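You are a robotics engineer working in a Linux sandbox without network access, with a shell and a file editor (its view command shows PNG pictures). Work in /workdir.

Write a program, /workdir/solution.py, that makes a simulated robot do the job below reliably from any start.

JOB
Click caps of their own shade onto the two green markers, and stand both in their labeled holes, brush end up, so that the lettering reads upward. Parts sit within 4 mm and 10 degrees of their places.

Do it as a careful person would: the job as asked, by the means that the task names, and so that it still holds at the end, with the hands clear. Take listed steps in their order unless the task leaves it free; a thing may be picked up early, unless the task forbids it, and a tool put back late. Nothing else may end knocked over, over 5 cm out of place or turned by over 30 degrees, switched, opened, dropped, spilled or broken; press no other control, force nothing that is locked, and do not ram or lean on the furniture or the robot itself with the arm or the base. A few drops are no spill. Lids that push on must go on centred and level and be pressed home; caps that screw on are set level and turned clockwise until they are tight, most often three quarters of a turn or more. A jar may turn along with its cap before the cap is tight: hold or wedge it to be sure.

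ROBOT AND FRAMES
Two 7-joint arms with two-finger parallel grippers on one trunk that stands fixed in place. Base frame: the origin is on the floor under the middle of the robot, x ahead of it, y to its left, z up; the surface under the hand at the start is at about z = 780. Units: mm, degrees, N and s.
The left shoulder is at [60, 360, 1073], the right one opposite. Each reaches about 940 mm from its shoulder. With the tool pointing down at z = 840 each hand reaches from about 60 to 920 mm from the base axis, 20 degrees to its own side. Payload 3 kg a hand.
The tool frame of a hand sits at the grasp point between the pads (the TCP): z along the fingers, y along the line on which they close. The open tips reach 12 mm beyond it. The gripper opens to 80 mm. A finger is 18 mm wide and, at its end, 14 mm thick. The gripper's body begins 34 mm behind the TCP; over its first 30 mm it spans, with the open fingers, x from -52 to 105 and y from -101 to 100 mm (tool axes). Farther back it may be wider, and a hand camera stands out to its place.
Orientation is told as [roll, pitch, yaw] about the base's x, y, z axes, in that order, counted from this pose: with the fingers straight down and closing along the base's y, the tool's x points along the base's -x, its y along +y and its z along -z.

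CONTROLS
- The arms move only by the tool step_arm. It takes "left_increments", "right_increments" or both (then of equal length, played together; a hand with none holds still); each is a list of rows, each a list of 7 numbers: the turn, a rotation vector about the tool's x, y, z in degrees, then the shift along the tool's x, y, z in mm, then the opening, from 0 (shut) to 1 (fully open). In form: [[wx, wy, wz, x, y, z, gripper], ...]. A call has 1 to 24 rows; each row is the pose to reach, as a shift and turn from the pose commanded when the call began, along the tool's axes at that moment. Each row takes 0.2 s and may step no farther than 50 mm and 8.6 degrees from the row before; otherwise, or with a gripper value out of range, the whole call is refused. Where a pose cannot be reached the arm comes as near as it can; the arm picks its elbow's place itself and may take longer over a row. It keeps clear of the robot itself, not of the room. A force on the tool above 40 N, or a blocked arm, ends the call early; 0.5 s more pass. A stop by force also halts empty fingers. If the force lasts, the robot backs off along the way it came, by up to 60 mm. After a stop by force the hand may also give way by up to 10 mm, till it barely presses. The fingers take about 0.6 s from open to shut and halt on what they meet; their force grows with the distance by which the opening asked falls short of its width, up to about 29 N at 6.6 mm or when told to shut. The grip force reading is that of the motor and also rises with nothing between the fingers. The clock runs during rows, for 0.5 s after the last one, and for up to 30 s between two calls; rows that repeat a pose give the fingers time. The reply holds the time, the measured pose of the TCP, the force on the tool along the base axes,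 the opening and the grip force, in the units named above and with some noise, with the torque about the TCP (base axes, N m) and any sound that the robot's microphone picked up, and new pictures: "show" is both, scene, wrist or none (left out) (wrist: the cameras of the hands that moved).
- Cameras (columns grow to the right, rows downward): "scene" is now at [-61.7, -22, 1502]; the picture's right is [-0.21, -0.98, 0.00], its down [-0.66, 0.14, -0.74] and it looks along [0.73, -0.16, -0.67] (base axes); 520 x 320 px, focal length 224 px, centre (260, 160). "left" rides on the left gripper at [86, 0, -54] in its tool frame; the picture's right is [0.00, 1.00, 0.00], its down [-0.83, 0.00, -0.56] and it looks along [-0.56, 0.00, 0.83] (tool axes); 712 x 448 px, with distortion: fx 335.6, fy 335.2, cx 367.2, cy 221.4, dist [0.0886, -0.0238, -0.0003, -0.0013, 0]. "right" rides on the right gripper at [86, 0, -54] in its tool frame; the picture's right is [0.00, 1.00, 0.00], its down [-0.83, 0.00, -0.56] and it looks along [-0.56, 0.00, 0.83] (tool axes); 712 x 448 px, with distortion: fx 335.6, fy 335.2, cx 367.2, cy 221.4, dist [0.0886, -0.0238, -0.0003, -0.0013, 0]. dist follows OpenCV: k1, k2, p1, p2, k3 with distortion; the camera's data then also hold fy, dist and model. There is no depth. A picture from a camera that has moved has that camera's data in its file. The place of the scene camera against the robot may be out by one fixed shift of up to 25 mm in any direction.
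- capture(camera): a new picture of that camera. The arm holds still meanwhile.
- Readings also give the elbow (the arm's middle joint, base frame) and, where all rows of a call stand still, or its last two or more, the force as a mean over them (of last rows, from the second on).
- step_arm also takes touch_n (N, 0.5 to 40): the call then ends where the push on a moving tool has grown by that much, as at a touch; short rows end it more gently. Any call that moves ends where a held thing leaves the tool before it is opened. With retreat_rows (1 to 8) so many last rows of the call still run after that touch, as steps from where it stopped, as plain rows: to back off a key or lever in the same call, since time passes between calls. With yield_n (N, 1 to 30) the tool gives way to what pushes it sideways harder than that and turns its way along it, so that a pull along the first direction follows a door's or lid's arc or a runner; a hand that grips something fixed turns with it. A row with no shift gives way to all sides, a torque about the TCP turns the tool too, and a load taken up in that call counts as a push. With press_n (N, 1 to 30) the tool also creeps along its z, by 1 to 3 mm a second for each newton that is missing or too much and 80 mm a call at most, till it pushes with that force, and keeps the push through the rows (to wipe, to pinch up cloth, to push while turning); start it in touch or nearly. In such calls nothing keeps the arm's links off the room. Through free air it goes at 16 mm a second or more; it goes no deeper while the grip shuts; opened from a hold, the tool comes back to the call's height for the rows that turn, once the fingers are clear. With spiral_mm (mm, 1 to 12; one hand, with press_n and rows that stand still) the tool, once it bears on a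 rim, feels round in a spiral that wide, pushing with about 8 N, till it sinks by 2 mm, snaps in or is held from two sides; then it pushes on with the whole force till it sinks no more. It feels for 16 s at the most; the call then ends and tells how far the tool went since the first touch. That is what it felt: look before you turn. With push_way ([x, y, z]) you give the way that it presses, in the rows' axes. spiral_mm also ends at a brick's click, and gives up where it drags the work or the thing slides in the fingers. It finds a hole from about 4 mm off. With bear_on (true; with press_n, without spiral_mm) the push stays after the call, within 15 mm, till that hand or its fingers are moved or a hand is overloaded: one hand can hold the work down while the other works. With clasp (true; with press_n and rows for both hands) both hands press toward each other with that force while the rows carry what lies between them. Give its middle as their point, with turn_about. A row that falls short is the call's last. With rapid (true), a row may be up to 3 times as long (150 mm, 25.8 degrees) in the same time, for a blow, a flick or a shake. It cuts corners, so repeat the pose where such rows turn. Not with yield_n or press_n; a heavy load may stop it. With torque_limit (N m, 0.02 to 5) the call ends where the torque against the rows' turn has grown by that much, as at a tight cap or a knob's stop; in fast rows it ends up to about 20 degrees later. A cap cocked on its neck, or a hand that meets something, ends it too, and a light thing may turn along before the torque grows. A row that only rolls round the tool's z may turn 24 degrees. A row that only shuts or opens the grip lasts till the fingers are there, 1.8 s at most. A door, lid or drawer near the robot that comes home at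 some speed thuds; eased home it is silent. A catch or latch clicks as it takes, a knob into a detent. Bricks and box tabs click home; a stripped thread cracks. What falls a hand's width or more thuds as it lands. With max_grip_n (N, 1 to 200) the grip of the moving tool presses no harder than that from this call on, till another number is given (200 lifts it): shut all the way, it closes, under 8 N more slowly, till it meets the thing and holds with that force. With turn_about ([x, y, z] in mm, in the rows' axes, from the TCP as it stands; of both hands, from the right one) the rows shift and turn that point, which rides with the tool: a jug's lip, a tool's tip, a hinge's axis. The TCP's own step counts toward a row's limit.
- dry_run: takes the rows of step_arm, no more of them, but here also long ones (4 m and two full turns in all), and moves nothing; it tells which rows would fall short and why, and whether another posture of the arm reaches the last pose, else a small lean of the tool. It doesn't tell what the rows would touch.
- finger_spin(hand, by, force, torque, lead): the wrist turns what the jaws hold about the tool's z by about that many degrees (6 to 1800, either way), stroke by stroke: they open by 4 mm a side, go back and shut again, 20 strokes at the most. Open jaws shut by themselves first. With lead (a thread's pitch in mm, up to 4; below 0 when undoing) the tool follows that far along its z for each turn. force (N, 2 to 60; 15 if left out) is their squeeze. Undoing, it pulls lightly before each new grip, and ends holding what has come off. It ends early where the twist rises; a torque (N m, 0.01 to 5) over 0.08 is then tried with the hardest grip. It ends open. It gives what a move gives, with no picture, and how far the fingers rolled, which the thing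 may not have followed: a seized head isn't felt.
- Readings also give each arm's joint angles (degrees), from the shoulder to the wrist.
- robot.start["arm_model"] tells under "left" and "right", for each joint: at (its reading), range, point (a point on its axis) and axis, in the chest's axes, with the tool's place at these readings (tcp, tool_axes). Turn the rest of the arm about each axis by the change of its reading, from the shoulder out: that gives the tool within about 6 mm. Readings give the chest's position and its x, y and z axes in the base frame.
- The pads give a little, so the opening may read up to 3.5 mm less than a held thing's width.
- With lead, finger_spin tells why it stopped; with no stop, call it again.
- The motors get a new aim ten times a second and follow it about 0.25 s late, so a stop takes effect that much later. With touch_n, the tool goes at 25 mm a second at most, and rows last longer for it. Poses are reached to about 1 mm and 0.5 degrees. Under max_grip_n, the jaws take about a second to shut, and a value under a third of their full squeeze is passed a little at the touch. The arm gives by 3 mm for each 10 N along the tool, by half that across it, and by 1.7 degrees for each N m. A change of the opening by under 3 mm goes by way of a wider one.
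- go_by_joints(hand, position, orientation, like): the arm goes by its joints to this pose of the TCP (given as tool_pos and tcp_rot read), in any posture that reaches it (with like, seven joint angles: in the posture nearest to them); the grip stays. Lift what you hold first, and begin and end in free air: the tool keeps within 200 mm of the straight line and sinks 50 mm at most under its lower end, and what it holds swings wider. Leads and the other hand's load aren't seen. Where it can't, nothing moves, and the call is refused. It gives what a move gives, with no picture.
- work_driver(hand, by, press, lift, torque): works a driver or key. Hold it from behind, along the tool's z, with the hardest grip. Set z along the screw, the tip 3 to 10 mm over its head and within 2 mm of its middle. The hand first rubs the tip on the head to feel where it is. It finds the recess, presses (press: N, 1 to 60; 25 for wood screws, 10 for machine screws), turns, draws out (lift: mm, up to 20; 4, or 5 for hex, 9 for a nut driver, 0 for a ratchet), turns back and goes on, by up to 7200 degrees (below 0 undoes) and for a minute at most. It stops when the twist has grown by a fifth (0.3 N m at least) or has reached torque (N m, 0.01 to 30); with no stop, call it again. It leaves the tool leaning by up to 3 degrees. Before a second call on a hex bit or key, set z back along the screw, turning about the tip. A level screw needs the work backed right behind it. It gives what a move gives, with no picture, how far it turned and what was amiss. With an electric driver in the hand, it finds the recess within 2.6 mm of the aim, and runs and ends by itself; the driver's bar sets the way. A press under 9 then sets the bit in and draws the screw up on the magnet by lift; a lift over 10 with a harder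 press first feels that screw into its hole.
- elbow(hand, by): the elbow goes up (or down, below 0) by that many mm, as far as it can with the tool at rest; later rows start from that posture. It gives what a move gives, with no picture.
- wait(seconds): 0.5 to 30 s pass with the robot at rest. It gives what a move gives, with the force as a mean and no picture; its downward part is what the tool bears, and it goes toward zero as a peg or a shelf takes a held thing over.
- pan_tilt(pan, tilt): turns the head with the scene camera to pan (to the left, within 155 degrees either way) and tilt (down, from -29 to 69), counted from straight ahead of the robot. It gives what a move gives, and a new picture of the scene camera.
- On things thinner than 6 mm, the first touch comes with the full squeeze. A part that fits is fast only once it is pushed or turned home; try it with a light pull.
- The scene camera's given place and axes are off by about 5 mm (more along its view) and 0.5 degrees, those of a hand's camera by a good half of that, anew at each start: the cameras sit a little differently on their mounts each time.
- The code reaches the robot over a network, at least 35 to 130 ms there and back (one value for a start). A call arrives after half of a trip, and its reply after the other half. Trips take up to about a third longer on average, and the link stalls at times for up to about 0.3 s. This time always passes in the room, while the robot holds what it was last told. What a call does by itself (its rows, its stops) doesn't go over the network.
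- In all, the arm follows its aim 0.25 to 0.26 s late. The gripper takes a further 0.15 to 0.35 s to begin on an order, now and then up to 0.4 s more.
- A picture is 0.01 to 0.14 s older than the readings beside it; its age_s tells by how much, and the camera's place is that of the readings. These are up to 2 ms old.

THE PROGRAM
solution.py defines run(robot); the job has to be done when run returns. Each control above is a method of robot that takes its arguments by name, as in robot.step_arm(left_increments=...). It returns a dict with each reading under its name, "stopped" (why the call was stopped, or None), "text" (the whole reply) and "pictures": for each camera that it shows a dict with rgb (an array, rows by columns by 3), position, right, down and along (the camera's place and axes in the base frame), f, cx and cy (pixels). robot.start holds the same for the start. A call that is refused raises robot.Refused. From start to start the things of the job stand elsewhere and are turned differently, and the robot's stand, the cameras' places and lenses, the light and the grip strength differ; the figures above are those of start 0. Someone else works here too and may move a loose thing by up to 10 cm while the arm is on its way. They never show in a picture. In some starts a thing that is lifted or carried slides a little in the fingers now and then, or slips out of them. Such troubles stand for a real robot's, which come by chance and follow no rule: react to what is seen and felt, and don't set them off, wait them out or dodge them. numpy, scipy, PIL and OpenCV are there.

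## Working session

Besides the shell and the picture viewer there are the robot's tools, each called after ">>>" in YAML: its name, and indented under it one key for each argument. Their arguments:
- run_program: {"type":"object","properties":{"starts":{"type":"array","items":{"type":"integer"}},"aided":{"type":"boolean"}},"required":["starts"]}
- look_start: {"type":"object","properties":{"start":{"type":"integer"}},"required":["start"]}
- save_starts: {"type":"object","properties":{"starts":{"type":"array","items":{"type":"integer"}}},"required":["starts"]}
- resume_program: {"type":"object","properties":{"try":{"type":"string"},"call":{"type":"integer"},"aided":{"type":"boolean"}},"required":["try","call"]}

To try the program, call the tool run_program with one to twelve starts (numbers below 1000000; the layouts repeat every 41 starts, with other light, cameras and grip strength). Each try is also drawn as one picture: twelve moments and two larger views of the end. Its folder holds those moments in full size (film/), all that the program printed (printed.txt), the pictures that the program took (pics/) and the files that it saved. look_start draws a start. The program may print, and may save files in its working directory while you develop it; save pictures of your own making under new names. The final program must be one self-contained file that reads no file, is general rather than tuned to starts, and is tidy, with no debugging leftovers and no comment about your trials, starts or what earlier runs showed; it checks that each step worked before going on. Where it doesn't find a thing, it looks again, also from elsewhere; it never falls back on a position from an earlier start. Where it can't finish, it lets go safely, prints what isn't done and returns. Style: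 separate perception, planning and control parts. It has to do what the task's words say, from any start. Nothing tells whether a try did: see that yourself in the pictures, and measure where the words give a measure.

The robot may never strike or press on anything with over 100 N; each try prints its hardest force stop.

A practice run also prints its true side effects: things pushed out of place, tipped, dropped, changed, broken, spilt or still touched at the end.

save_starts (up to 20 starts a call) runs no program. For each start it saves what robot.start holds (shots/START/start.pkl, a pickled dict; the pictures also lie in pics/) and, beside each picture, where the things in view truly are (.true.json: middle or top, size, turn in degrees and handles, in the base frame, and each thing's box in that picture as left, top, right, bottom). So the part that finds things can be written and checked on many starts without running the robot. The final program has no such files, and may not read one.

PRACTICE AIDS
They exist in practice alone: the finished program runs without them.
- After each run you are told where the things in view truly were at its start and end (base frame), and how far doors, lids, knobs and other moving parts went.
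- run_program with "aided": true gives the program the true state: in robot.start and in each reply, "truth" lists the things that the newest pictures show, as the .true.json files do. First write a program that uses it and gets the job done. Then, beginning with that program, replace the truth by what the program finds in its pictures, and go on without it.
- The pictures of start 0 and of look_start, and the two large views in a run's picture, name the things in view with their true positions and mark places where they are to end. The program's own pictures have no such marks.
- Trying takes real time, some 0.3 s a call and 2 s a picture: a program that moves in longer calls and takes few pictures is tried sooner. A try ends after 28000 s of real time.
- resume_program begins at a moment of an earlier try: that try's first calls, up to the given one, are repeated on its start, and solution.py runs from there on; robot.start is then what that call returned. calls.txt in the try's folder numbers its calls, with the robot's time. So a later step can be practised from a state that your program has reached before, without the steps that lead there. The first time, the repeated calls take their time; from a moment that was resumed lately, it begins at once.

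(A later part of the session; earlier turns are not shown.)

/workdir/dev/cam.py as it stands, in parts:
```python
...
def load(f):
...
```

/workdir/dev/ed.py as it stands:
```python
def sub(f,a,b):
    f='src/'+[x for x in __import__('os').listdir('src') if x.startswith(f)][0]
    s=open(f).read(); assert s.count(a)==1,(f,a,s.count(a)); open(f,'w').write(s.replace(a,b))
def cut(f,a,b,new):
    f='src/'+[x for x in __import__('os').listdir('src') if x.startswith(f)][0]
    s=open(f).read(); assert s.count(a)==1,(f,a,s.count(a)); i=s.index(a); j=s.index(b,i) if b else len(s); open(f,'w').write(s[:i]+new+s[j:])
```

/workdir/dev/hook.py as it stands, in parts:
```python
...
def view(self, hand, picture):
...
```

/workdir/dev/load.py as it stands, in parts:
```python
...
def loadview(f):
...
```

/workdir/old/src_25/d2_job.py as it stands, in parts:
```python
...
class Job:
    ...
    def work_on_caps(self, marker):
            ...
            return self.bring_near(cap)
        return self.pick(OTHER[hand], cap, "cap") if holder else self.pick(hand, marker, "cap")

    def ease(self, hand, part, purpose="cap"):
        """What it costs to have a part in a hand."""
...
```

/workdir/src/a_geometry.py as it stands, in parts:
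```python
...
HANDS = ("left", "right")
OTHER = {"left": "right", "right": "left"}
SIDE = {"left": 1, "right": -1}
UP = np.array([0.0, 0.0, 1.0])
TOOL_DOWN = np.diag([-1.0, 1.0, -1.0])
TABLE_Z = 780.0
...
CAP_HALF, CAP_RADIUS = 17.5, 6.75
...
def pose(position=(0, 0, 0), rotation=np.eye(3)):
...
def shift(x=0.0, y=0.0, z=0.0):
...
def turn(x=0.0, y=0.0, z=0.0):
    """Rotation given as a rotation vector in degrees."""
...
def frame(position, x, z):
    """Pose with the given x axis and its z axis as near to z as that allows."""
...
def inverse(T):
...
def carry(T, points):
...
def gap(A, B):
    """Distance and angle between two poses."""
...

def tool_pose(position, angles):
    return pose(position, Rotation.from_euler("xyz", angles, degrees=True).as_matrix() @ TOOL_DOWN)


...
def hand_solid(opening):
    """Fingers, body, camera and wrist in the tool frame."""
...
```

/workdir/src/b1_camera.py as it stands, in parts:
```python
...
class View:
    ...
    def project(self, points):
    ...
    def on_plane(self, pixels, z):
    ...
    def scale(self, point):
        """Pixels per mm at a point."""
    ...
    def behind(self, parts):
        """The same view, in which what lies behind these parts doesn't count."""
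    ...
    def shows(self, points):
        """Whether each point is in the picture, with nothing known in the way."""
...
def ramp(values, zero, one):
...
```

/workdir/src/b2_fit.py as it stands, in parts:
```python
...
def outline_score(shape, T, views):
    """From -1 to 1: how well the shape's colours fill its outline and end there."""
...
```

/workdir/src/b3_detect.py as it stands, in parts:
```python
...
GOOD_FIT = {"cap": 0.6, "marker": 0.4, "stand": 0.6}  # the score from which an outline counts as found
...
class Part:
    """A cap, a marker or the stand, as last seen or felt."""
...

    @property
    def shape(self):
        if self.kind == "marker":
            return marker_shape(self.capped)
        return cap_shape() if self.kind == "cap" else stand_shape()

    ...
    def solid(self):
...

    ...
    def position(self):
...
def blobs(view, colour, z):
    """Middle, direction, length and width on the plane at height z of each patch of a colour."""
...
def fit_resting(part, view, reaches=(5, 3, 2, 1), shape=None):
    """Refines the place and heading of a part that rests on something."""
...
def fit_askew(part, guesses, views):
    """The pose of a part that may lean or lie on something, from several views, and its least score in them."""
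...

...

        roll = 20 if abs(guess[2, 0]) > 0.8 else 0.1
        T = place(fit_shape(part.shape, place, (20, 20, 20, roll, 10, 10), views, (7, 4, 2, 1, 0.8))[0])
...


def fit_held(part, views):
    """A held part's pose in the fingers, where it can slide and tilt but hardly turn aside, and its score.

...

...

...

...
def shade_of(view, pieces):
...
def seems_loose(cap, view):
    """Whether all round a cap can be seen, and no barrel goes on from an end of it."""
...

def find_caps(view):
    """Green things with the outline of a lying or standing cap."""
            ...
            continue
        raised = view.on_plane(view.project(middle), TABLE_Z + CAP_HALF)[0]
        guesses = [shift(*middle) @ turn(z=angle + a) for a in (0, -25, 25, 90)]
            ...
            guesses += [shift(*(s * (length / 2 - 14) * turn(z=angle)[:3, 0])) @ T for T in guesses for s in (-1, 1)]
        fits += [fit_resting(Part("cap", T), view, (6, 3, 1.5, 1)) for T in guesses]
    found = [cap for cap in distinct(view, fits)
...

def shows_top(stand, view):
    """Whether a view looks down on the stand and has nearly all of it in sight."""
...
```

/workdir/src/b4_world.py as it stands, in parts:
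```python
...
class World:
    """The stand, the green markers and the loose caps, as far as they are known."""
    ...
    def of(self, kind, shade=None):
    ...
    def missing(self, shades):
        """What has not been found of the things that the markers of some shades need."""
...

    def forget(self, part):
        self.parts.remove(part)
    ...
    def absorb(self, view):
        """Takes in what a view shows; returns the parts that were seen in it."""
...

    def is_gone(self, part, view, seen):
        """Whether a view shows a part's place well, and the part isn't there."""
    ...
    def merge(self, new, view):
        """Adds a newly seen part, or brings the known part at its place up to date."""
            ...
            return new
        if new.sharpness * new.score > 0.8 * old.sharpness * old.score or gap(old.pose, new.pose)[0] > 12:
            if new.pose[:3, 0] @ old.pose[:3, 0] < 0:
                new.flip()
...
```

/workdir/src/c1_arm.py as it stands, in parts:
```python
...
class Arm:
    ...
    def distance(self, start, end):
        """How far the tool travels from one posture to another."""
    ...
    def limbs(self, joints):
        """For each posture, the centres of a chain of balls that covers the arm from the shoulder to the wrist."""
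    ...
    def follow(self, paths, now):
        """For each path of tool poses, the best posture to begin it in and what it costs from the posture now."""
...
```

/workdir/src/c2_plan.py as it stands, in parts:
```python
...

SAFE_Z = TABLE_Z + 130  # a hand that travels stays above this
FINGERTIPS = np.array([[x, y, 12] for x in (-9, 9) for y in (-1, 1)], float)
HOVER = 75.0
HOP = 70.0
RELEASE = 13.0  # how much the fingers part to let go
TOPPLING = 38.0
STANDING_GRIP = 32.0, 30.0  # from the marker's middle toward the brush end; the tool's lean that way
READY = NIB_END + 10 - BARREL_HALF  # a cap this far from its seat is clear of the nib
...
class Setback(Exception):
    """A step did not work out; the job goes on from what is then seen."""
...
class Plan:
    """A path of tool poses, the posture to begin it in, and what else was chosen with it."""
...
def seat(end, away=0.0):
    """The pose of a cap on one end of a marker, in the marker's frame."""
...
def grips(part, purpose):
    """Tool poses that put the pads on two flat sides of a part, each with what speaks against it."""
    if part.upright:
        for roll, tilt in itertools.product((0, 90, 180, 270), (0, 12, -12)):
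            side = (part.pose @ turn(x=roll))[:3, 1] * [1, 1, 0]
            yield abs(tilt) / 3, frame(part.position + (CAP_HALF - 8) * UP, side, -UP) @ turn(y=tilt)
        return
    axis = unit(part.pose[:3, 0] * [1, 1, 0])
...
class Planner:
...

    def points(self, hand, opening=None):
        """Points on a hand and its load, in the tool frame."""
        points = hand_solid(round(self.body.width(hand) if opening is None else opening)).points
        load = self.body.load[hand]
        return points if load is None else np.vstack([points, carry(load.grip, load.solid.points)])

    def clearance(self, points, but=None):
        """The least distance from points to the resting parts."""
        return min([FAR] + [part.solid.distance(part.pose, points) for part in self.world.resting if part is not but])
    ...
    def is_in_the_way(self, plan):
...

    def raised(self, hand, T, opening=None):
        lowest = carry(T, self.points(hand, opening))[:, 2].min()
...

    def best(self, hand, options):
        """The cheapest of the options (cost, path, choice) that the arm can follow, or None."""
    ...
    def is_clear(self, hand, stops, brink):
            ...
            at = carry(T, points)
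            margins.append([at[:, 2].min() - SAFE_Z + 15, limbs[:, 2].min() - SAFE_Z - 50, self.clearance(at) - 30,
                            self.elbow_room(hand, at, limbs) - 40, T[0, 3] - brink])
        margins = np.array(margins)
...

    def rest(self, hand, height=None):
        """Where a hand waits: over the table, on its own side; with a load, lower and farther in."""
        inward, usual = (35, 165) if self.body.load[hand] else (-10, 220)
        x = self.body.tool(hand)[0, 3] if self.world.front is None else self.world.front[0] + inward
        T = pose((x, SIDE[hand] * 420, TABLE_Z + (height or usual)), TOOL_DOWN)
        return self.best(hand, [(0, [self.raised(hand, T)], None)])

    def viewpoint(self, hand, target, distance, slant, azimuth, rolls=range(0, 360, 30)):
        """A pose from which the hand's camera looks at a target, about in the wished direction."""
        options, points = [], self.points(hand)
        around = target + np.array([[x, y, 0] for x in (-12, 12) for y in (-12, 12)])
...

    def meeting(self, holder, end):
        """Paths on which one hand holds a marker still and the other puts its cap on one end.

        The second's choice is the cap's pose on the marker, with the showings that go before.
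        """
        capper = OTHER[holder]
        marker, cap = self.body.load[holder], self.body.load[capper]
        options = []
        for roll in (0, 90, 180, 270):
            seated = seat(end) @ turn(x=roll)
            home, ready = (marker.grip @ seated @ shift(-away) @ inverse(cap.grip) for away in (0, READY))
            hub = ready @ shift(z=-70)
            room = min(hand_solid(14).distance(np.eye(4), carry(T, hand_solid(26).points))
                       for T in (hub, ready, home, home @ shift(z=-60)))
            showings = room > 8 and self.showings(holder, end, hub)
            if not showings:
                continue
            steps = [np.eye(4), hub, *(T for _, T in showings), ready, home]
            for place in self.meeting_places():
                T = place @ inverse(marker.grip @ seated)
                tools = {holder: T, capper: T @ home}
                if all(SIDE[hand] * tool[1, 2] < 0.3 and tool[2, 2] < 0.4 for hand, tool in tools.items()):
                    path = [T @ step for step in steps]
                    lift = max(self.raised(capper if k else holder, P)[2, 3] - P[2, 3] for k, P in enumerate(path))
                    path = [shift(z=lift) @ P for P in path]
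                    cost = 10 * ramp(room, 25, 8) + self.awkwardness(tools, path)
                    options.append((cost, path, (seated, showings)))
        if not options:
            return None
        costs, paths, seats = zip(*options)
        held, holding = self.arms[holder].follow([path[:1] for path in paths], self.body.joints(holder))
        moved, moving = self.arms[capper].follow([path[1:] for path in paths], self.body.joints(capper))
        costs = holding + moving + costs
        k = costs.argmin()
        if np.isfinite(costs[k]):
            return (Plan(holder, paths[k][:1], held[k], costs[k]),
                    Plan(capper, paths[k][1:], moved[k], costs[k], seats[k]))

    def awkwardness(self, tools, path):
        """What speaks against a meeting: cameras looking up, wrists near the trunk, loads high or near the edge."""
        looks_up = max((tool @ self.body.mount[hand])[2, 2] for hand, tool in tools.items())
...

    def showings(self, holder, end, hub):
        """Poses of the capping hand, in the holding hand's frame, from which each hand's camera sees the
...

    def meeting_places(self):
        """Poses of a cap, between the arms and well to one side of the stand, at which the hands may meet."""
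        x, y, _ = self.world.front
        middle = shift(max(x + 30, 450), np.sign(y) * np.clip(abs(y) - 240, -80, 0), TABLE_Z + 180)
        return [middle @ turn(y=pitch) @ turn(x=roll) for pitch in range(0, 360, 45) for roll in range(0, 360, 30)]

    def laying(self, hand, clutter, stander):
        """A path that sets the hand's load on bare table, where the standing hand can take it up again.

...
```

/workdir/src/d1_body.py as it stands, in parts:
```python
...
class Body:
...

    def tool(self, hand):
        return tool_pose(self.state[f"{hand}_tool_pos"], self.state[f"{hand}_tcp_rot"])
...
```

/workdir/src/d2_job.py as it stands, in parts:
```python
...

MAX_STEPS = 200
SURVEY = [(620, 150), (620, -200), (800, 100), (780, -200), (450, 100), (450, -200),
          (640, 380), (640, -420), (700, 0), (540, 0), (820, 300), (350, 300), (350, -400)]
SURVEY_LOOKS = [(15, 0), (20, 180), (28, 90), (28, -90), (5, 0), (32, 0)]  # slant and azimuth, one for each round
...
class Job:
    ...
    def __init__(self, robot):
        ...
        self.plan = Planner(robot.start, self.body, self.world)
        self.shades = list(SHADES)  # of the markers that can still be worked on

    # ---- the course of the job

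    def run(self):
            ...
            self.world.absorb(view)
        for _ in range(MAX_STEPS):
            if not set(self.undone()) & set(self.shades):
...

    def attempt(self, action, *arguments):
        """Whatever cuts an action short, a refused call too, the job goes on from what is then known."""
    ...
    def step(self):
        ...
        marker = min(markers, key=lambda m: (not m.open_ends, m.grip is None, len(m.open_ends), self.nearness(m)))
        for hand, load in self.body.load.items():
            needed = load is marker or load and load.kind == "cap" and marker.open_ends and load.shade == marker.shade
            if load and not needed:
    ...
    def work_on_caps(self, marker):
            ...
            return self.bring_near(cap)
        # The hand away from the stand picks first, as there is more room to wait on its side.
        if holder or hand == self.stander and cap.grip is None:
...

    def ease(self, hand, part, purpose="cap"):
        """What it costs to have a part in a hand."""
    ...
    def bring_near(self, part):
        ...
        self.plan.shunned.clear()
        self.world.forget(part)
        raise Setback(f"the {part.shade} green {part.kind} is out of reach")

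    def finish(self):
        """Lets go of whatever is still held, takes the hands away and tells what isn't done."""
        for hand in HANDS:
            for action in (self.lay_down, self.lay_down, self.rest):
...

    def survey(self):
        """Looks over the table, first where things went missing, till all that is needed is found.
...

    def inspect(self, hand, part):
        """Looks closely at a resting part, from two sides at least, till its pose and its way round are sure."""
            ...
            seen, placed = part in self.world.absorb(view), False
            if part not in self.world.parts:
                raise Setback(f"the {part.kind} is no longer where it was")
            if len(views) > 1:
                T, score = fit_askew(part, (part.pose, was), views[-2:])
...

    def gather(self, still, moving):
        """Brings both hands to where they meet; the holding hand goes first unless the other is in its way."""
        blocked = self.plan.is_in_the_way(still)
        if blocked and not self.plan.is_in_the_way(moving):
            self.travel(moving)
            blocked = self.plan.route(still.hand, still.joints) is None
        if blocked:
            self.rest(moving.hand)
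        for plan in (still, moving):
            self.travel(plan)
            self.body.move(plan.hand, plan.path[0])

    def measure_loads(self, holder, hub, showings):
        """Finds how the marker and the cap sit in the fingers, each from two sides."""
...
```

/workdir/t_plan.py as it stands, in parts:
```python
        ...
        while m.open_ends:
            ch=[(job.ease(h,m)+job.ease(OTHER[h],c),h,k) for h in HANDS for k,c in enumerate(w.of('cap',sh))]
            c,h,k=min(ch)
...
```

View /workdir/v/r.png

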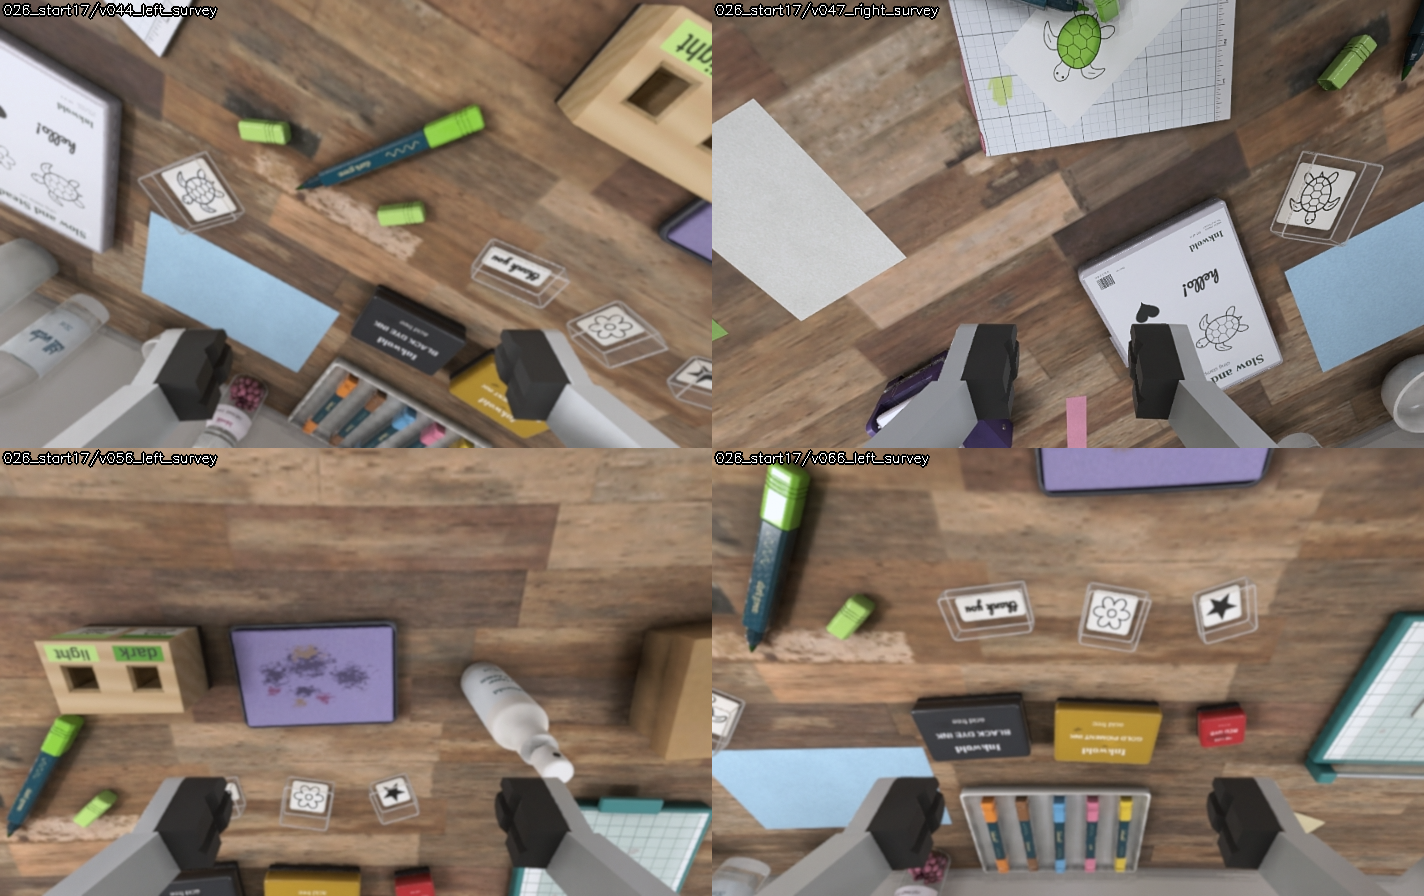

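```bash
cd /workdir; python3 - <<'E'
exec(open('dev/ed.py').read())
sub('c2','''SAFE_Z = TABLE_Z + 130  # a hand that travels stays above this
''','''HEADROOM = 75.0, 130.0  # how far a travelling hand stays above the flat things round the work, and above the rest
''')
cut('c2','    def raised(self','    def best(self','''    def headroom(self, points):
        """By how much the lowest of some points clears what may stand on the table."""
        flat, front = False, self.world.front
        if front is not None:
            flat = (points[:, 0] < front[0] + 290) & ((points[:, 1] - front[1]) * np.sign(front[1]) < 170)
        return (points[:, 2] - TABLE_Z - np.where(flat, *HEADROOM)).min()

    def raised(self, hand, T, opening=None):
        return shift(z=max(-self.headroom(carry(T, self.points(hand, opening))), 0)) @ T

''')
sub('c2','''            margins.append([at[:, 2].min() - SAFE_Z + 15, limbs[:, 2].min() - SAFE_Z - 50, self.clearance(at) - 30,
''','''            margins.append([self.headroom(at) + 15, self.headroom(limbs) - 55, self.clearance(at) - 30,
''')
cut('c2','    def meeting(self','    def showings(self','''    def meeting(self, holder, end):
        """Paths on which one hand holds a marker still and the other puts its cap on one end.

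        The second's choice is the cap's pose on the marker, with the showings that go before.
        """
        capper, plans = OTHER[holder], []
        options = sorted(self.meetings(holder, end), key=lambda option: option[0])
        while options and not any(still.cost < options[0][0] + 6 for still, _ in plans):
            (costs, paths, choices), options = zip(*options[:32]), options[32:]
            held, holding = self.arms[holder].follow([path[:1] for path in paths], self.body.joints(holder))
            moved, moving = self.arms[capper].follow([path[1:] for path in paths], self.body.joints(capper))
            costs = holding + moving + costs
            plans += [(Plan(holder, paths[k][:1], held[k], costs[k]),
                       Plan(capper, paths[k][1:], moved[k], costs[k], choices[k]))
                      for k in np.flatnonzero(np.isfinite(costs))]
        return min(plans, key=lambda pair: pair[0].cost, default=None)

    def meetings(self, holder, end):
        """All ways for the hands to meet, as low as they can: a cost, the poses of both hands and a choice."""
        capper = OTHER[holder]
        marker, cap = self.body.load[holder], self.body.load[capper]
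        skins = {hand: self.points(hand) for hand in HANDS}
        for roll in (0, 90, 180, 270):
            seated = seat(end) @ turn(x=roll)
            home, ready = (marker.grip @ seated @ shift(-away) @ inverse(cap.grip) for away in (0, READY))
            hub = ready @ shift(z=-70)
            room = min(hand_solid(14).distance(np.eye(4), carry(T, hand_solid(26).points))
                       for T in (hub, ready, home, home @ shift(z=-60)))
            showings = room > 8 and self.showings(holder, end, hub)
            if not showings:
                continue
            steps = [hub, *(T for _, T in showings), ready, home]
            swept = np.vstack([skins[holder]] + [carry(step, skins[capper]) for step in steps])
            for place in self.meeting_places():
                T = place @ inverse(marker.grip @ seated)
                if all(SIDE[hand] * P[1, 2] < 0.3 and P[2, 2] < 0.4 for hand, P in ((holder, T), (capper, T @ home))):
                    T = shift(z=-self.headroom(carry(T, swept))) @ T
                    path = [T] + [T @ step for step in steps]
                    if self.clearance(carry(T, swept)) > 15:
                        yield 10 * ramp(room, 25, 8) + self.awkwardness(holder, path), path, (seated, showings)

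    def awkwardness(self, holder, path):
        """What speaks against a meeting: cameras looking up, wrists near the trunk, and a cap that,
        if it were let fall, would strike the marker or bounce far toward the table's edge.
        """
        capper = OTHER[holder]
        tools = {holder: path[0], capper: path[-1]}
        looks_up = max((tool @ self.body.mount[hand])[2, 2] for hand, tool in tools.items())
        points_ahead = max(tool[0, 2] for tool in tools.values())
        caps = np.array(path[1:]) @ self.body.load[capper].grip
        x, _, z = (caps[:, :3, 3] - self.world.front).T
        return (4 * ramp(looks_up, 0, 0.8) + 10 * ramp(points_ahead, 0.5, 1)
                + 20 * np.mean(z / (x + VERGE)) + 5 * ramp(caps[-1, 2, 0], 0, -1))

''')
cut('c2','    def meeting_places(self','    def laying(self','''    def meeting_places(self):
        """Poses of a cap, between the arms and to one side of the stand, at which the hands may meet."""
        x, y, _ = self.world.front
        middle = shift(max(x + 90, 470), np.sign(y) * np.clip(abs(y) - 240, -80, 0))
        axes = [turn(z=yaw) @ turn(y=pitch) for yaw in range(0, 360, 45) for pitch in (-45, 0, 45)]
        return [middle @ axis @ turn(x=roll) for axis in axes + [turn(y=90), turn(y=-90)] for roll in range(0, 360, 30)]

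''')
sub('c2','HOP = 70.0\n','HOP = 70.0\nVERGE = 160.0  # bare table between the front of the work and the edge\n')
sub('c2','inward, usual = (35, 165) if','inward, usual = (70, 110) if')
E
sed -i 's/ch=\[(job.ease(h,m)+job.ease(OTHER\[h\],c),h,k)/ch=[(job.ease(h,m)+job.ease(OTHER[h],c)+8*(h=="left"),h,k)/' t_plan.py
(OMP_NUM_THREADS=1 python3 t_plan.py 0 4 > /tmp/a.txt 2>&1 &  OMP_NUM_THREADS=1 python3 t_plan.py 12 16 > /tmp/b.txt 2>&1; wait); cat /tmp/a.txt /tmp/b.txt | grep -v "  still \|  moving" | cut -c1-330
```

```text
0 [710. 112. 826.] []
   grasp marker right 15.8 stops 1 [  22.   62.   11.   55.  -35.   57. -103.] [804. -15. 795.] [  0.  22. 147.]
    MEET dark right cost 22.2 hold [ 660. -126.  976.] [ 0.   0.4 -0.9] cap z [186. 206. 206. 187. 180. 186. 186.] x 170.0 [ 0. -1.  0.] axis [-0. -1. -0.]
    MEET light right cost 25.7 hold [ 632. -117. 1012.] [-0.4  0.9  0.4] cap z [171. 179. 282. 253. 330. 167. 193.] x 132.0 [ 0.1 -1.  -0.1] axis [-0.5 -0.5  0.7]
    MEET light right cost 26.7 hold [ 660.  -87. 1000.] [-0.  1.  0.] cap z [133. 162. 163. 157. 157. 119. 155.] x 189.0 [-0.  -1.  -0.2] axis [0. 0. 1.]
    rest:7/235/110 moving1:5/239/241 still:5/248/196 lay:4/181/151 rest:2/235/110 moving1:5/248/191 still:7/161/232 rest:7/234/321 still:6/220/220 moving:6/255/233 lay:7/130/320 stand:5/165/191 stand:7/200/289
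   t 36.5
1 [560. 262. 826.] []
    MEET dark right cost 21.1 hold [ 510.  -44. 1043.] [-0.  0. -1.] cap z [256. 204. 203. 163. 162. 256. 256.] x 153.0 [-0. -1. -0.] axis [-0. -1.  0.]
    MEET light right cost 20.3 hold [ 510.   -7. 1005.] [ 0.  1. -0.] cap z [127. 165. 165. 286. 286. 127. 164.] x 189.0 [-0. -1. -0.] axis [0. 0. 1.]
    MEET light right cost 20.7 hold [ 510.   -7. 1005.] [-0.  1.  0.] cap z [127. 165. 165. 164. 164. 127. 164.] x 191.0 [-0. -1. -0.] axis [0. 0. 1.]
    rest:10/235/135 still:7/255/263 moving:4/206/256 lay:6/165/200 rest:4/235/110 moving1:8/186/247 still:7/229/225 rest:8/235/220 still:7/227/225 moving:6/243/200 lay:5/165/227 stand:5/228/206 stand:9/201/320
   t 33.6
2 [660. 112. 826.] []
    MEET dark left cost 20.7 hold [ 610.  -35. 1046.] [ 0.  -0.2 -1. ] cap z [257. 198. 199. 163. 163. 257. 257.] x 151.0 [ 0.  1. -0.] axis [ 0.  1. -0.]
    MEET light right cost 23.9 hold [607. -86. 996.] [ 0.5  0.9 -0. ] cap z [133. 160. 160. 250. 275. 119. 155.] x 213.0 [-0.5 -0.8 -0.2] axis [ 0. -0.  1.]
   grasp cap left 35.0 stops 2 [  10.   69.   40.   54.  -41.   35. -195.] [ 808. -104.  801.] [-11.  32. 117.]
    MEET light right cost 25.9 hold [607. -86. 934.] [ 0.5  0.9 -0. ] cap z [292. 174. 174. 190. 190. 255. 219.] x 193.0 [-0.4 -0.7 -0.5] axis [-0. -0. -1.]
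    rest:7/235/110 still:4/255/266 moving:5/204/257 lay:4/148/217 rest:2/235/110 moving1:4/277/197 still:6/209/216 rest:6/209/180 moving1:4/292/292 still:7/252/154 lay:6/130/255 stand:5/165/196 stand:9/130/289
   t 37.9
3 [560. 212. 826.] []
    MEET dark right cost 18.7 hold [ 507.  -72. 1025.] [ 0.5  0.  -0.9] cap z [239. 154. 237. 210. 157. 239. 239.] x 179.0 [-0. -1. -0.] axis [-0. -1. -0.]
    MEET light right cost 20.3 hold [ 510.  -35. 1005.] [ 0.  1. -0.] cap z [127. 168. 167. 284. 284. 127. 164.] x 193.0 [-0. -1. -0.] axis [0. 0. 1.]
    MEET light right cost 21.1 hold [ 510.  -35. 1005.] [-0.  1.  0.] cap z [127. 168. 167. 166. 166. 127. 164.] x 190.0 [-0. -1. -0.] axis [0. 0. 1.]
    rest:9/235/130 moving1:4/207/239 still:6/252/245 lay:4/147/197 rest:3/235/110 still:7/218/225 moving:11/255/389 rest:7/235/209 moving1:7/225/227 still:7/218/225 lay:6/165/255 stand:5/200/191 stand:13/130/320
   t 38.7
12 [610. 262. 826.] []
    MEET dark left cost 18.8 hold [ 557.   44. 1025.] [ 0.5 -0.  -0.9] cap z [239. 238. 154. 158. 212. 239. 239.] x 181.0 [ 0.  1. -0.] axis [0. 1. 0.]
    MEET light right cost 19.6 hold [ 560.   -7. 1005.] [ 0.  1. -0.] cap z [127. 165. 165. 282. 282. 127. 164.] x 193.0 [-0. -1. -0.] axis [0. 0. 1.]
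    MEET light right cost 20.5 hold [ 560.   -7. 1005.] [-0.  1.  0.] cap z [127. 165. 165. 168. 168. 127. 164.] x 191.0 [-0. -1. -0.] axis [0. 0. 1.]
    rest:9/235/115 still:4/252/245 moving:6/207/239 lay:3/165/187 rest:4/235/110 moving1:5/250/189 still:7/232/225 rest:8/235/214 still:7/231/225 moving:6/247/204 lay:5/165/238 stand:6/220/236 stand:9/197/320
   t 33.4
13 [560. 112. 826.] []
    MEET dark right cost 26.2 hold [ 510. -122.  997.] [-0.  -0.2 -1. ] cap z [208. 154. 153. 163. 163. 208. 208.] x 152.0 [-0. -1. -0.] axis [-0. -1.  0.]
    MEET light right cost 19.9 hold [ 510.  -87. 1005.] [ 0.  1. -0.] cap z [127. 163. 163. 284. 284. 127. 164.] x 191.0 [-0. -1. -0.] axis [ 0. -0.  1.]
    MEET light right cost 25.6 hold [ 538. -117. 1012.] [0.4 0.9 0.4] cap z [181. 284. 180. 168. 258. 167. 193.] x 220.0 [-0.3 -0.9 -0.2] axis [ 0.5 -0.5  0.7]
    rest:7/235/121 moving1:5/216/220 still:5/255/217 lay:3/165/168 rest:3/235/110 still:6/209/225 moving:13/255/507 rest:6/235/192 moving1:5/248/181 still:7/182/232 lay:6/200/217 stand:5/246/189 stand:7/165/289
   t 36.2
14 [610. 312. 826.] []
    MEET dark left cost 21.0 hold [ 560.   44. 1046.] [ 0. -0. -1.] cap z [259. 204. 205. 163. 163. 259. 259.] x 148.0 [ 0.  1. -0.] axis [0. 1. 0.]
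    MEET light right cost 20.4 hold [ 560.   -7. 1005.] [ 0.  1. -0.] cap z [127. 169. 169. 288. 287. 127. 164.] x 190.0 [-0. -1. -0.] axis [ 0. -0.  1.]
    MEET light right cost 21.2 hold [ 560.   -7. 1005.] [-0.  1.  0.] cap z [127. 169. 169. 162. 163. 127. 164.] x 189.0 [-0. -1. -0.] axis [0. 0. 1.]
    rest:10/235/116 still:4/255/266 moving:6/210/259 lay:4/165/215 rest:5/235/110 moving1:5/240/157 still:7/232/225 rest:8/235/213 still:7/230/225 moving:7/214/173 lay:6/130/236 stand:6/193/189 stand:12/165/320
   t 33.3
15 [610. 212. 826.] []
    MEET dark left cost 21.1 hold [ 560.   16. 1048.] [ 0. -0. -1.] cap z [261. 209. 209. 162. 163. 261. 261.] x 149.0 [ 0.  1. -0.] axis [ 0.  1. -0.]
    MEET light right cost 19.8 hold [ 560.  -35. 1005.] [ 0.  1. -0.] cap z [127. 165. 166. 285. 285. 127. 164.] x 190.0 [-0. -1. -0.] axis [ 0. -0.  1.]
    MEET light right cost 20.8 hold [ 560.  -35. 1005.] [-0.  1.  0.] cap z [127. 165. 166. 165. 165. 127. 164.] x 190.0 [-0. -1. -0.] axis [0. 0. 1.]
    rest:8/235/112 still:4/255/268 moving:6/208/261 lay:4/165/218 rest:4/235/110 moving1:5/254/189 still:7/229/225 rest:7/235/214 still:7/226/225 moving:7/237/236 lay:5/129/188 stand:6/191/244 stand:11/165/308
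   t 38.0
```

```bash
cd /workdir; python3 - <<'E'
exec(open('dev/ed.py').read())
# slack for markers
cut('c2','    def points(self, hand','    def clearance(self','''    def points(self, hand, opening=None):
        """Points on a hand and its load, in the tool frame; a marker counts as far as it may have slid."""
        points = hand_solid(round(self.body.width(hand) if opening is None else opening)).points
        load = self.body.load[hand]
        slides = () if load is None else (0,) if load.kind == "cap" else (-SLACK, SLACK)
        return np.vstack([points] + [carry(load.grip @ shift(slide), load.solid.points) for slide in slides])

''')
sub('c2','HOP = 70.0\n','HOP = 70.0\nSLACK = 35.0\n')
cut('c2','    def rest(self, hand','    def viewpoint(','''    def rest(self, hand, height=None):
        """Where a hand waits: over the table, out to its own side; with a load, lower and farther in."""
        inward, usual = (55, 110) if self.body.load[hand] else (-10, 220)
        x, y = self.body.tool(hand)[0, 3], 420
        if self.world.front is not None:
            x, y = self.world.front[0] + inward, max(y, SIDE[hand] * self.world.front[1] + 220)
        T = pose((x, SIDE[hand] * y, TABLE_Z + (height or usual)), TOOL_DOWN)
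        return self.best(hand, [(0, [self.raised(hand, T)], None)])

''')
sub('c2','''            yield abs(tilt) / 3, frame(part.position + (CAP_HALF - 8) * UP, side, -UP) @ turn(y=tilt)
''','''            yield abs(tilt) / 3, frame(top, side, -UP) @ turn(y=tilt)
''')
sub('c2','''    if part.upright:
        for roll, tilt''','''    if part.upright:
        top = carry(part.pose, [np.sign(part.pose[2, 0]) * (CAP_HALF - 8), 0, 0])
        for roll, tilt''')
cut('d2','        # The hand away from the stand picks first','    def ease(','''        return self.pick(OTHER[hand], cap, "cap") if holder else self.pick(hand, marker, "cap")

''')
cut('d2','    def gather(self','    def measure_loads(','''    def gather(self, still, moving):
        """Brings both hands to where they meet; the cap goes first, unless it then bars the marker's way."""
        for first, second in ((moving, still), (still, moving)):
            if first is still or self.plan.is_in_the_way(first):
                self.rest(second.hand)
            self.travel(first)
            self.body.move(first.hand, first.path[0])
            if self.plan.route(second.hand, second.joints) is not None:
                break
        self.travel(second)
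        self.body.move(second.hand, second.path[0])

''')
# tumbled caps
sub('b3','''def fit_held(part, views):''','''def tumbled(position):
    """Poses of a cap at a place, from upright to lying, enough to begin a fit of any pose from."""
    ways = [(heading, 90) for heading in (0, 30, 60)] + [(heading, 0) for heading in range(0, 180, 45)]
    ways += itertools.product(range(0, 360, 60), (60, 30))
    return [shift(*position) @ turn(z=heading) @ turn(y=pitch) for heading, pitch in ways]


def fit_held(part, views):''')
sub('b3','roll = 20 if abs(guess[2, 0]) > 0.8 else 0.1','roll = 20 if abs(guess[2, 0]) > 0.4 else 0.1')
cut('b3','def find_caps(view):','        raised = view','''def green_patches(view):
    """The patches that are about as large as a cap, or two: the pose of a cap that lay there, and their length."""
    for middle, angle, length, width in blobs(view, "green", TABLE_Z + CAP_RADIUS):
        if 12 < length < 100 and 8 < width < 55:
            yield shift(*middle) @ turn(z=angle), length


def find_caps(view):
    """Green things with the outline of a lying or standing cap."""
    fits = []
    for patch, length in green_patches(view):
''')
cut('b3','        raised = view','        fits += [fit_resting(Part("cap"','''        raised = view.on_plane(view.project(patch[:3, 3]), TABLE_Z + CAP_HALF)[0]
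        guesses = [patch @ turn(z=angle) for angle in (0, -25, 25, 90)]
        guesses += [shift(*raised) @ turn(z=angle) @ turn(y=90) for angle in (0, 30, 60)]
        if length > 50:
            guesses += [shift(*s * (length / 2 - 14) * patch[:3, 0]) @ T for T in guesses for s in (-1, 1)]
''')
E
cat > t_x.py <<'E'
exec(open('dev/load.py').read())
def V(n): return loadview(glob.glob(f'runs/026_start17/v{n:03d}_*.pkl')[0])[0]
for n in (41,47,73,76,80,84):
    v=V(n); print(n,[(T[:3,3].round(),round(l)) for T,l in green_patches(v)])
for start in ([673.8,-131.6,786.8],[668,-150,786.8],[672,-160,786.8]):
  for a,b in ((76,80),(80,84),(84,88),(88,93)):
    t0=time.time(); p=Part('cap',shift(*start)); T,s=fit_askew(p,tumbled(p.position),[V(a),V(b)]); print(start,a,b,T[:3,3],np.degrees(np.arccos(abs(T[2,0]))).round(),round(s,2),round(time.time()-t0,1))
E
OMP_NUM_THREADS=1 python3 t_x.py
```

```text
41 [(array([798.,  10., 787.]), 39), (array([ 692., -215.,  787.]), 15), (array([ 690., -145.,  787.]), 51)]
47 [(array([ 739., -481.,  787.]), 18), (array([ 694., -214.,  787.]), 16), (array([799.,  13., 787.]), 43), (array([ 689., -146.,  787.]), 49)]
73 [(array([727., 130., 787.]), 44), (array([ 685., -141.,  787.]), 61), (array([801.,  14., 787.]), 42), (array([ 697., -213.,  787.]), 16)]
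76 [(array([801.,  13., 787.]), 46), (array([ 679., -124.,  787.]), 29), (array([ 693., -152.,  787.]), 34)]
80 [(array([ 693., -210.,  787.]), 16), (array([ 691., -145.,  787.]), 41)]
84 [(array([725., 133., 787.]), 63), (array([806., 135., 787.]), 68), (array([ 674., -111.,  787.]), 56), (array([802.,  15., 787.]), 57), (array([ 694., -154.,  787.]), 33)]
[673.8, -131.6, 786.8] 76 80 [ 680.3 -131.7  803.4] 22.0 0.71 4.8
[673.8, -131.6, 786.8] 80 84 [ 680.  -132.   803.3] 16.0 0.47 4.9
[673.8, -131.6, 786.8] 84 88 [ 680.5 -131.5  803.6] 22.0 0.86 1.6
[673.8, -131.6, 786.8] 88 93 [ 680.6 -131.5  803.8] 21.0 0.75 4.7
[668, -150, 786.8] 76 80 [ 674.8 -137.7  802.7] 17.0 0.26 4.9
[668, -150, 786.8] 80 84 [ 682.5 -148.4  777.6] 21.0 0.19 4.9
[668, -150, 786.8] 84 88 [ 681.3 -132.7  804. ] 23.0 0.48 5.1
[668, -150, 786.8] 88 93 [ 671.6 -144.6  806.1] 89.0 0.26 5.0
[672, -160, 786.8] 76 80 [ 679.3 -149.6  790.9] 61.0 0.22 5.1
[672, -160, 786.8] 80 84 [ 685.7 -159.1  785.2] 25.0 0.21 5.1
[672, -160, 786.8] 84 88 [ 690.1 -153.8  789.9] 82.0 0.25 5.2
[672, -160, 786.8] 88 93 [ 669.8 -148.2  803.3] 75.0 0.14 4.8
```

```bash
cd /workdir; python3 - <<'E'
exec(open('dev/ed.py').read())
cut('b3','def tumbled(position):','def fit_held(','')
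cut('b3','def green_patches(view):','        fits += [fit_resting(Part("cap"','''def green_patches(view):
    """Where a cap might lie, to judge by the green patches; a long patch may hold one at either end."""
    for middle, angle, length, width in blobs(view, "green", TABLE_Z + CAP_RADIUS):
        if 12 < length < 100 and 8 < width < 55:
            for way in (0, -1, 1) if length > 45 else (0,):
                yield shift(*middle) @ turn(z=angle) @ shift(way * (length / 2 - 14))


def find_caps(view):
    """Green things with the outline of a lying or standing cap."""
    fits = []
    for patch in green_patches(view):
        raised = view.on_plane(view.project(patch[:3, 3]), TABLE_Z + CAP_HALF)[0]
        guesses = [patch @ turn(z=angle) for angle in (0, -25, 25, 90)]
        guesses += [shift(*raised) @ turn(z=angle) @ turn(y=90) for angle in (0, 30, 60)]
''')
sub('b3','''def shows_top(stand, view):''','''def find_tumbled_cap(patches, views):
    """A cap in any pose, leaning too, that makes one of the last view's patches; or None."""
    ways = [(angle, 90) for angle in (0, 30, 60)] + [(angle, 0) for angle in range(0, 180, 45)]
    ways += itertools.product(range(0, 360, 60), (60, 30))
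    for patch in patches:
        cap = Part("cap", patch, sharpness=views[-1].scale(patch[:3, 3]))
        cap.pose, cap.score = fit_askew(cap, [patch @ turn(z=angle) @ turn(y=pitch) for angle, pitch in ways], views)
        if cap.score > GOOD_FIT["cap"] and cap.position[2] > TABLE_Z + 3 and seems_loose(cap, views[-1]):
            cap.shade = shade_of(views[-1], cap.pieces)
            return cap


def shows_top(stand, view):''')
sub('b4','''        if new.sharpness * new.score > 0.8 * old.sharpness * old.score or gap(old.pose, new.pose)[0] > 12:
''','''        surer = new.sharpness * new.score > 0.8 * old.sharpness * old.score or gap(old.pose, new.pose)[0] > 12
        if surer and (old.kind == "marker" or new.score > outline_score(old.shape, old.pose, [view])):
''')
sub('b4','''    def is_gone(self''','''    def strange_patches(self, view):
        """The green patches in a view that no known part accounts for."""
        return [patch for patch in green_patches(view) if view.shows(patch[None, :3, 3])[0]
                and all(part.solid.distance(part.pose, view.on_plane(view.project(patch[:3, 3]), part.position[2])) > 3
                        for part in self.parts)]

    def is_gone(self''')
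cut('d2','    def survey(self):','    def inspect(self','''    def look_with_either(self, target, *view_from, **options):
        """A view of a target from the nearer hand, or from the empty one; None if neither gets there."""
        hands = sorted(HANDS, key=lambda hand: 250 * bool(self.body.load[hand]) - SIDE[hand] * target[1])
        return next(filter(None, (self.look_at(hand, target, *view_from, **options) for hand in hands)), None)

    def survey(self):
        """Looks over the table, first where things went missing, till all that is needed is found.

        A marker whose parts aren't seen from any side is given up.
        """
        world = self.world
        spots = [hint[:2] for hint in world.hints[:-3:-1]] + SURVEY
        for slant, azimuth in SURVEY_LOOKS:
            suspects, rolls = [], range(0, 360, 30) if azimuth else (150, 180, 210)
            for spot in spots:
                if view := self.look_with_either((*spot, TABLE_Z), 270, slant, azimuth, rolls=rolls):
                    world.absorb(view)
                    suspects += [patch[:3, 3] for patch in world.strange_patches(view)]
                if not world.missing(self.shades):
                    return world.hints.clear()
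            for place in apart(sorted(suspects, key=lambda place: np.linalg.norm(place[:2] - spots[0])), 35)[:4]:
                self.examine(place)
                if not world.missing(self.shades):
                    return world.hints.clear()
        print("Not found:", ", ".join(world.missing(self.shades)))
        self.shades = [shade for shade in self.shades if not world.missing([shade])]

    def examine(self, place):
        """Looks from all round at the green patches near a place, in case one is a cap that lies oddly."""
        views = []
        for azimuth in (0, 110, -110, 180):
            if view := self.look_with_either(place, 170, 30, azimuth):
                views.append(view.behind(self.world.of("stand")))
                patches = [patch for patch in self.world.strange_patches(views[-1])
                           if np.linalg.norm(patch[:3, 3] - place) < 45]
                if not patches:
                    return
                if len(views) > 1 and (cap := find_tumbled_cap(patches, views[-2:])):
                    return self.world.merge(cap, view)

''')
sub('d2','''            if part not in self.world.parts:
                raise Setback(f"the {part.kind} is no longer where it was")
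''','''            if part not in self.world.parts:
                break
''')
sub('d2','''        self.world.forget(part)
        raise Setback(f"can't make out the {part.kind}")
''','''        else:
            self.world.forget(part)
        if part.kind == "cap" and self.world.missing([part.shade]):
            self.examine(part.position)
        raise Setback(f"the {part.kind} is not as it was seen")
''')
sub('a_','''def tool_pose(''','''def apart(places, distance):
    """Those places that lie farther than a distance from all that were kept before them."""
    kept = []
    for place in places:
        if all(np.linalg.norm(place - other) > distance for other in kept):
            kept.append(place)
    return kept


def tool_pose(''')
# patience
sub('d2','MAX_STEPS = 200\n','MAX_STEPS = 200\nPATIENCE = 1500.0  # a marker that gets no further in this time is given up\n')
cut('d2','        for _ in range(MAX_STEPS):','    def attempt(','''        best, since = 0, 0.0
        for _ in range(MAX_STEPS):
            if self.world.progress() > best:
                best, since = self.world.progress(), self.body.clock
            if self.body.clock > since + PATIENCE:
                self.shades, since = [shade for shade in self.shades if shade != self.current], self.body.clock
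            if not set(self.undone()) & set(self.shades):
                break
            self.attempt(self.survey if self.world.missing(self.shades) else self.step)
        self.finish()

''')
sub('d2','''  # of the markers that can still be worked on
''','''  # of the markers that can still be worked on
        self.current = None  # the shade that was last worked on
''')
sub('d2','''        for hand, load in self.body.load.items():
            needed''','''        self.current = marker.shade
        for hand, load in self.body.load.items():
            needed''')
sub('b4','''    def forget(self''','''    def progress(self):
        return sum(len(marker.capped) + marker.stood for marker in self.of("marker"))

    def forget(self''')
sub('d1','''    def tool(self, hand):''','''    @property
    def clock(self):
        return self.state["clock"]

    def tool(self, hand):''')
E
cat > t_x.py <<'E'
exec(open('dev/load.py').read())
def V(n):
    v,d=loadview(glob.glob(f'runs/026_start17/v{n:03d}_*.pkl')[0]); w=World(); w.parts=[p for p in d['P'] if not(p.kind=='cap' and p.shade=='dark')]; return v,w
for n in (35,38,41,44,47,50,53,56,59,62,64,66,68,71,73):
    v,w=V(n); print(n,[T[:2,3].round() for T in w.strange_patches(v)])
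for start in ([690,-145,786.8],[693,-213,786.8]):
  for a,b in ((76,80),(80,84),(84,88),(88,93)):
    t0=time.time(); v,w=V(b); P=[p for p in w.strange_patches(v) if np.linalg.norm(p[:3,3]-start)<45]
    c=find_tumbled_cap(P,[V(a)[0],v]); print(start,a,b,len(P),c and (c.position,np.degrees(np.arccos(abs(c.pose[2,0]))).round(),round(c.score,2),c.shade),round(time.time()-t0,1))
E
OMP_NUM_THREADS=1 python3 t_x.py
```

```text
35 [array([ 689., -147.]), array([ 693., -155.]), array([ 684., -138.]), array([ 693., -214.])]
38 [array([ 692., -136.])]
41 [array([ 692., -215.]), array([ 690., -145.]), array([ 691., -157.]), array([ 689., -134.])]
44 []
47 [array([ 739., -481.]), array([ 694., -214.]), array([ 689., -146.]), array([ 694., -155.]), array([ 683., -137.])]
50 [array([664., 203.])]
53 [array([709., 124.]), array([ 709., -129.]), array([ 689., -217.]), array([ 691., -157.])]
56 []
59 [array([ 693., -219.]), array([ 693., -161.])]
62 [array([ 692., -146.]), array([ 694., -212.])]
64 [array([ 691., -213.])]
66 []
68 []
71 []
73 [array([ 685., -141.]), array([ 698., -150.]), array([ 672., -131.]), array([ 697., -213.])]
[690, -145, 786.8] 76 80 1 None 4.9
[690, -145, 786.8] 80 84 3 (array([ 680.4, -131.5,  803.7]), np.float64(22.0), np.float32(0.71), 'dark') 4.6
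[690, -145, 786.8] 84 88 2 (array([ 680.1, -131.6,  803.4]), np.float64(20.0), np.float32(0.86), 'dark') 7.7
[690, -145, 786.8] 88 93 3 (array([ 680.6, -131.5,  803.8]), np.float64(21.0), np.float32(0.75), 'dark') 12.5
[693, -213, 786.8] 76 80 1 None 3.5
[693, -213, 786.8] 80 84 0 None 0.1
[693, -213, 786.8] 84 88 1 None 4.4
[693, -213, 786.8] 88 93 1 None 4.8
```

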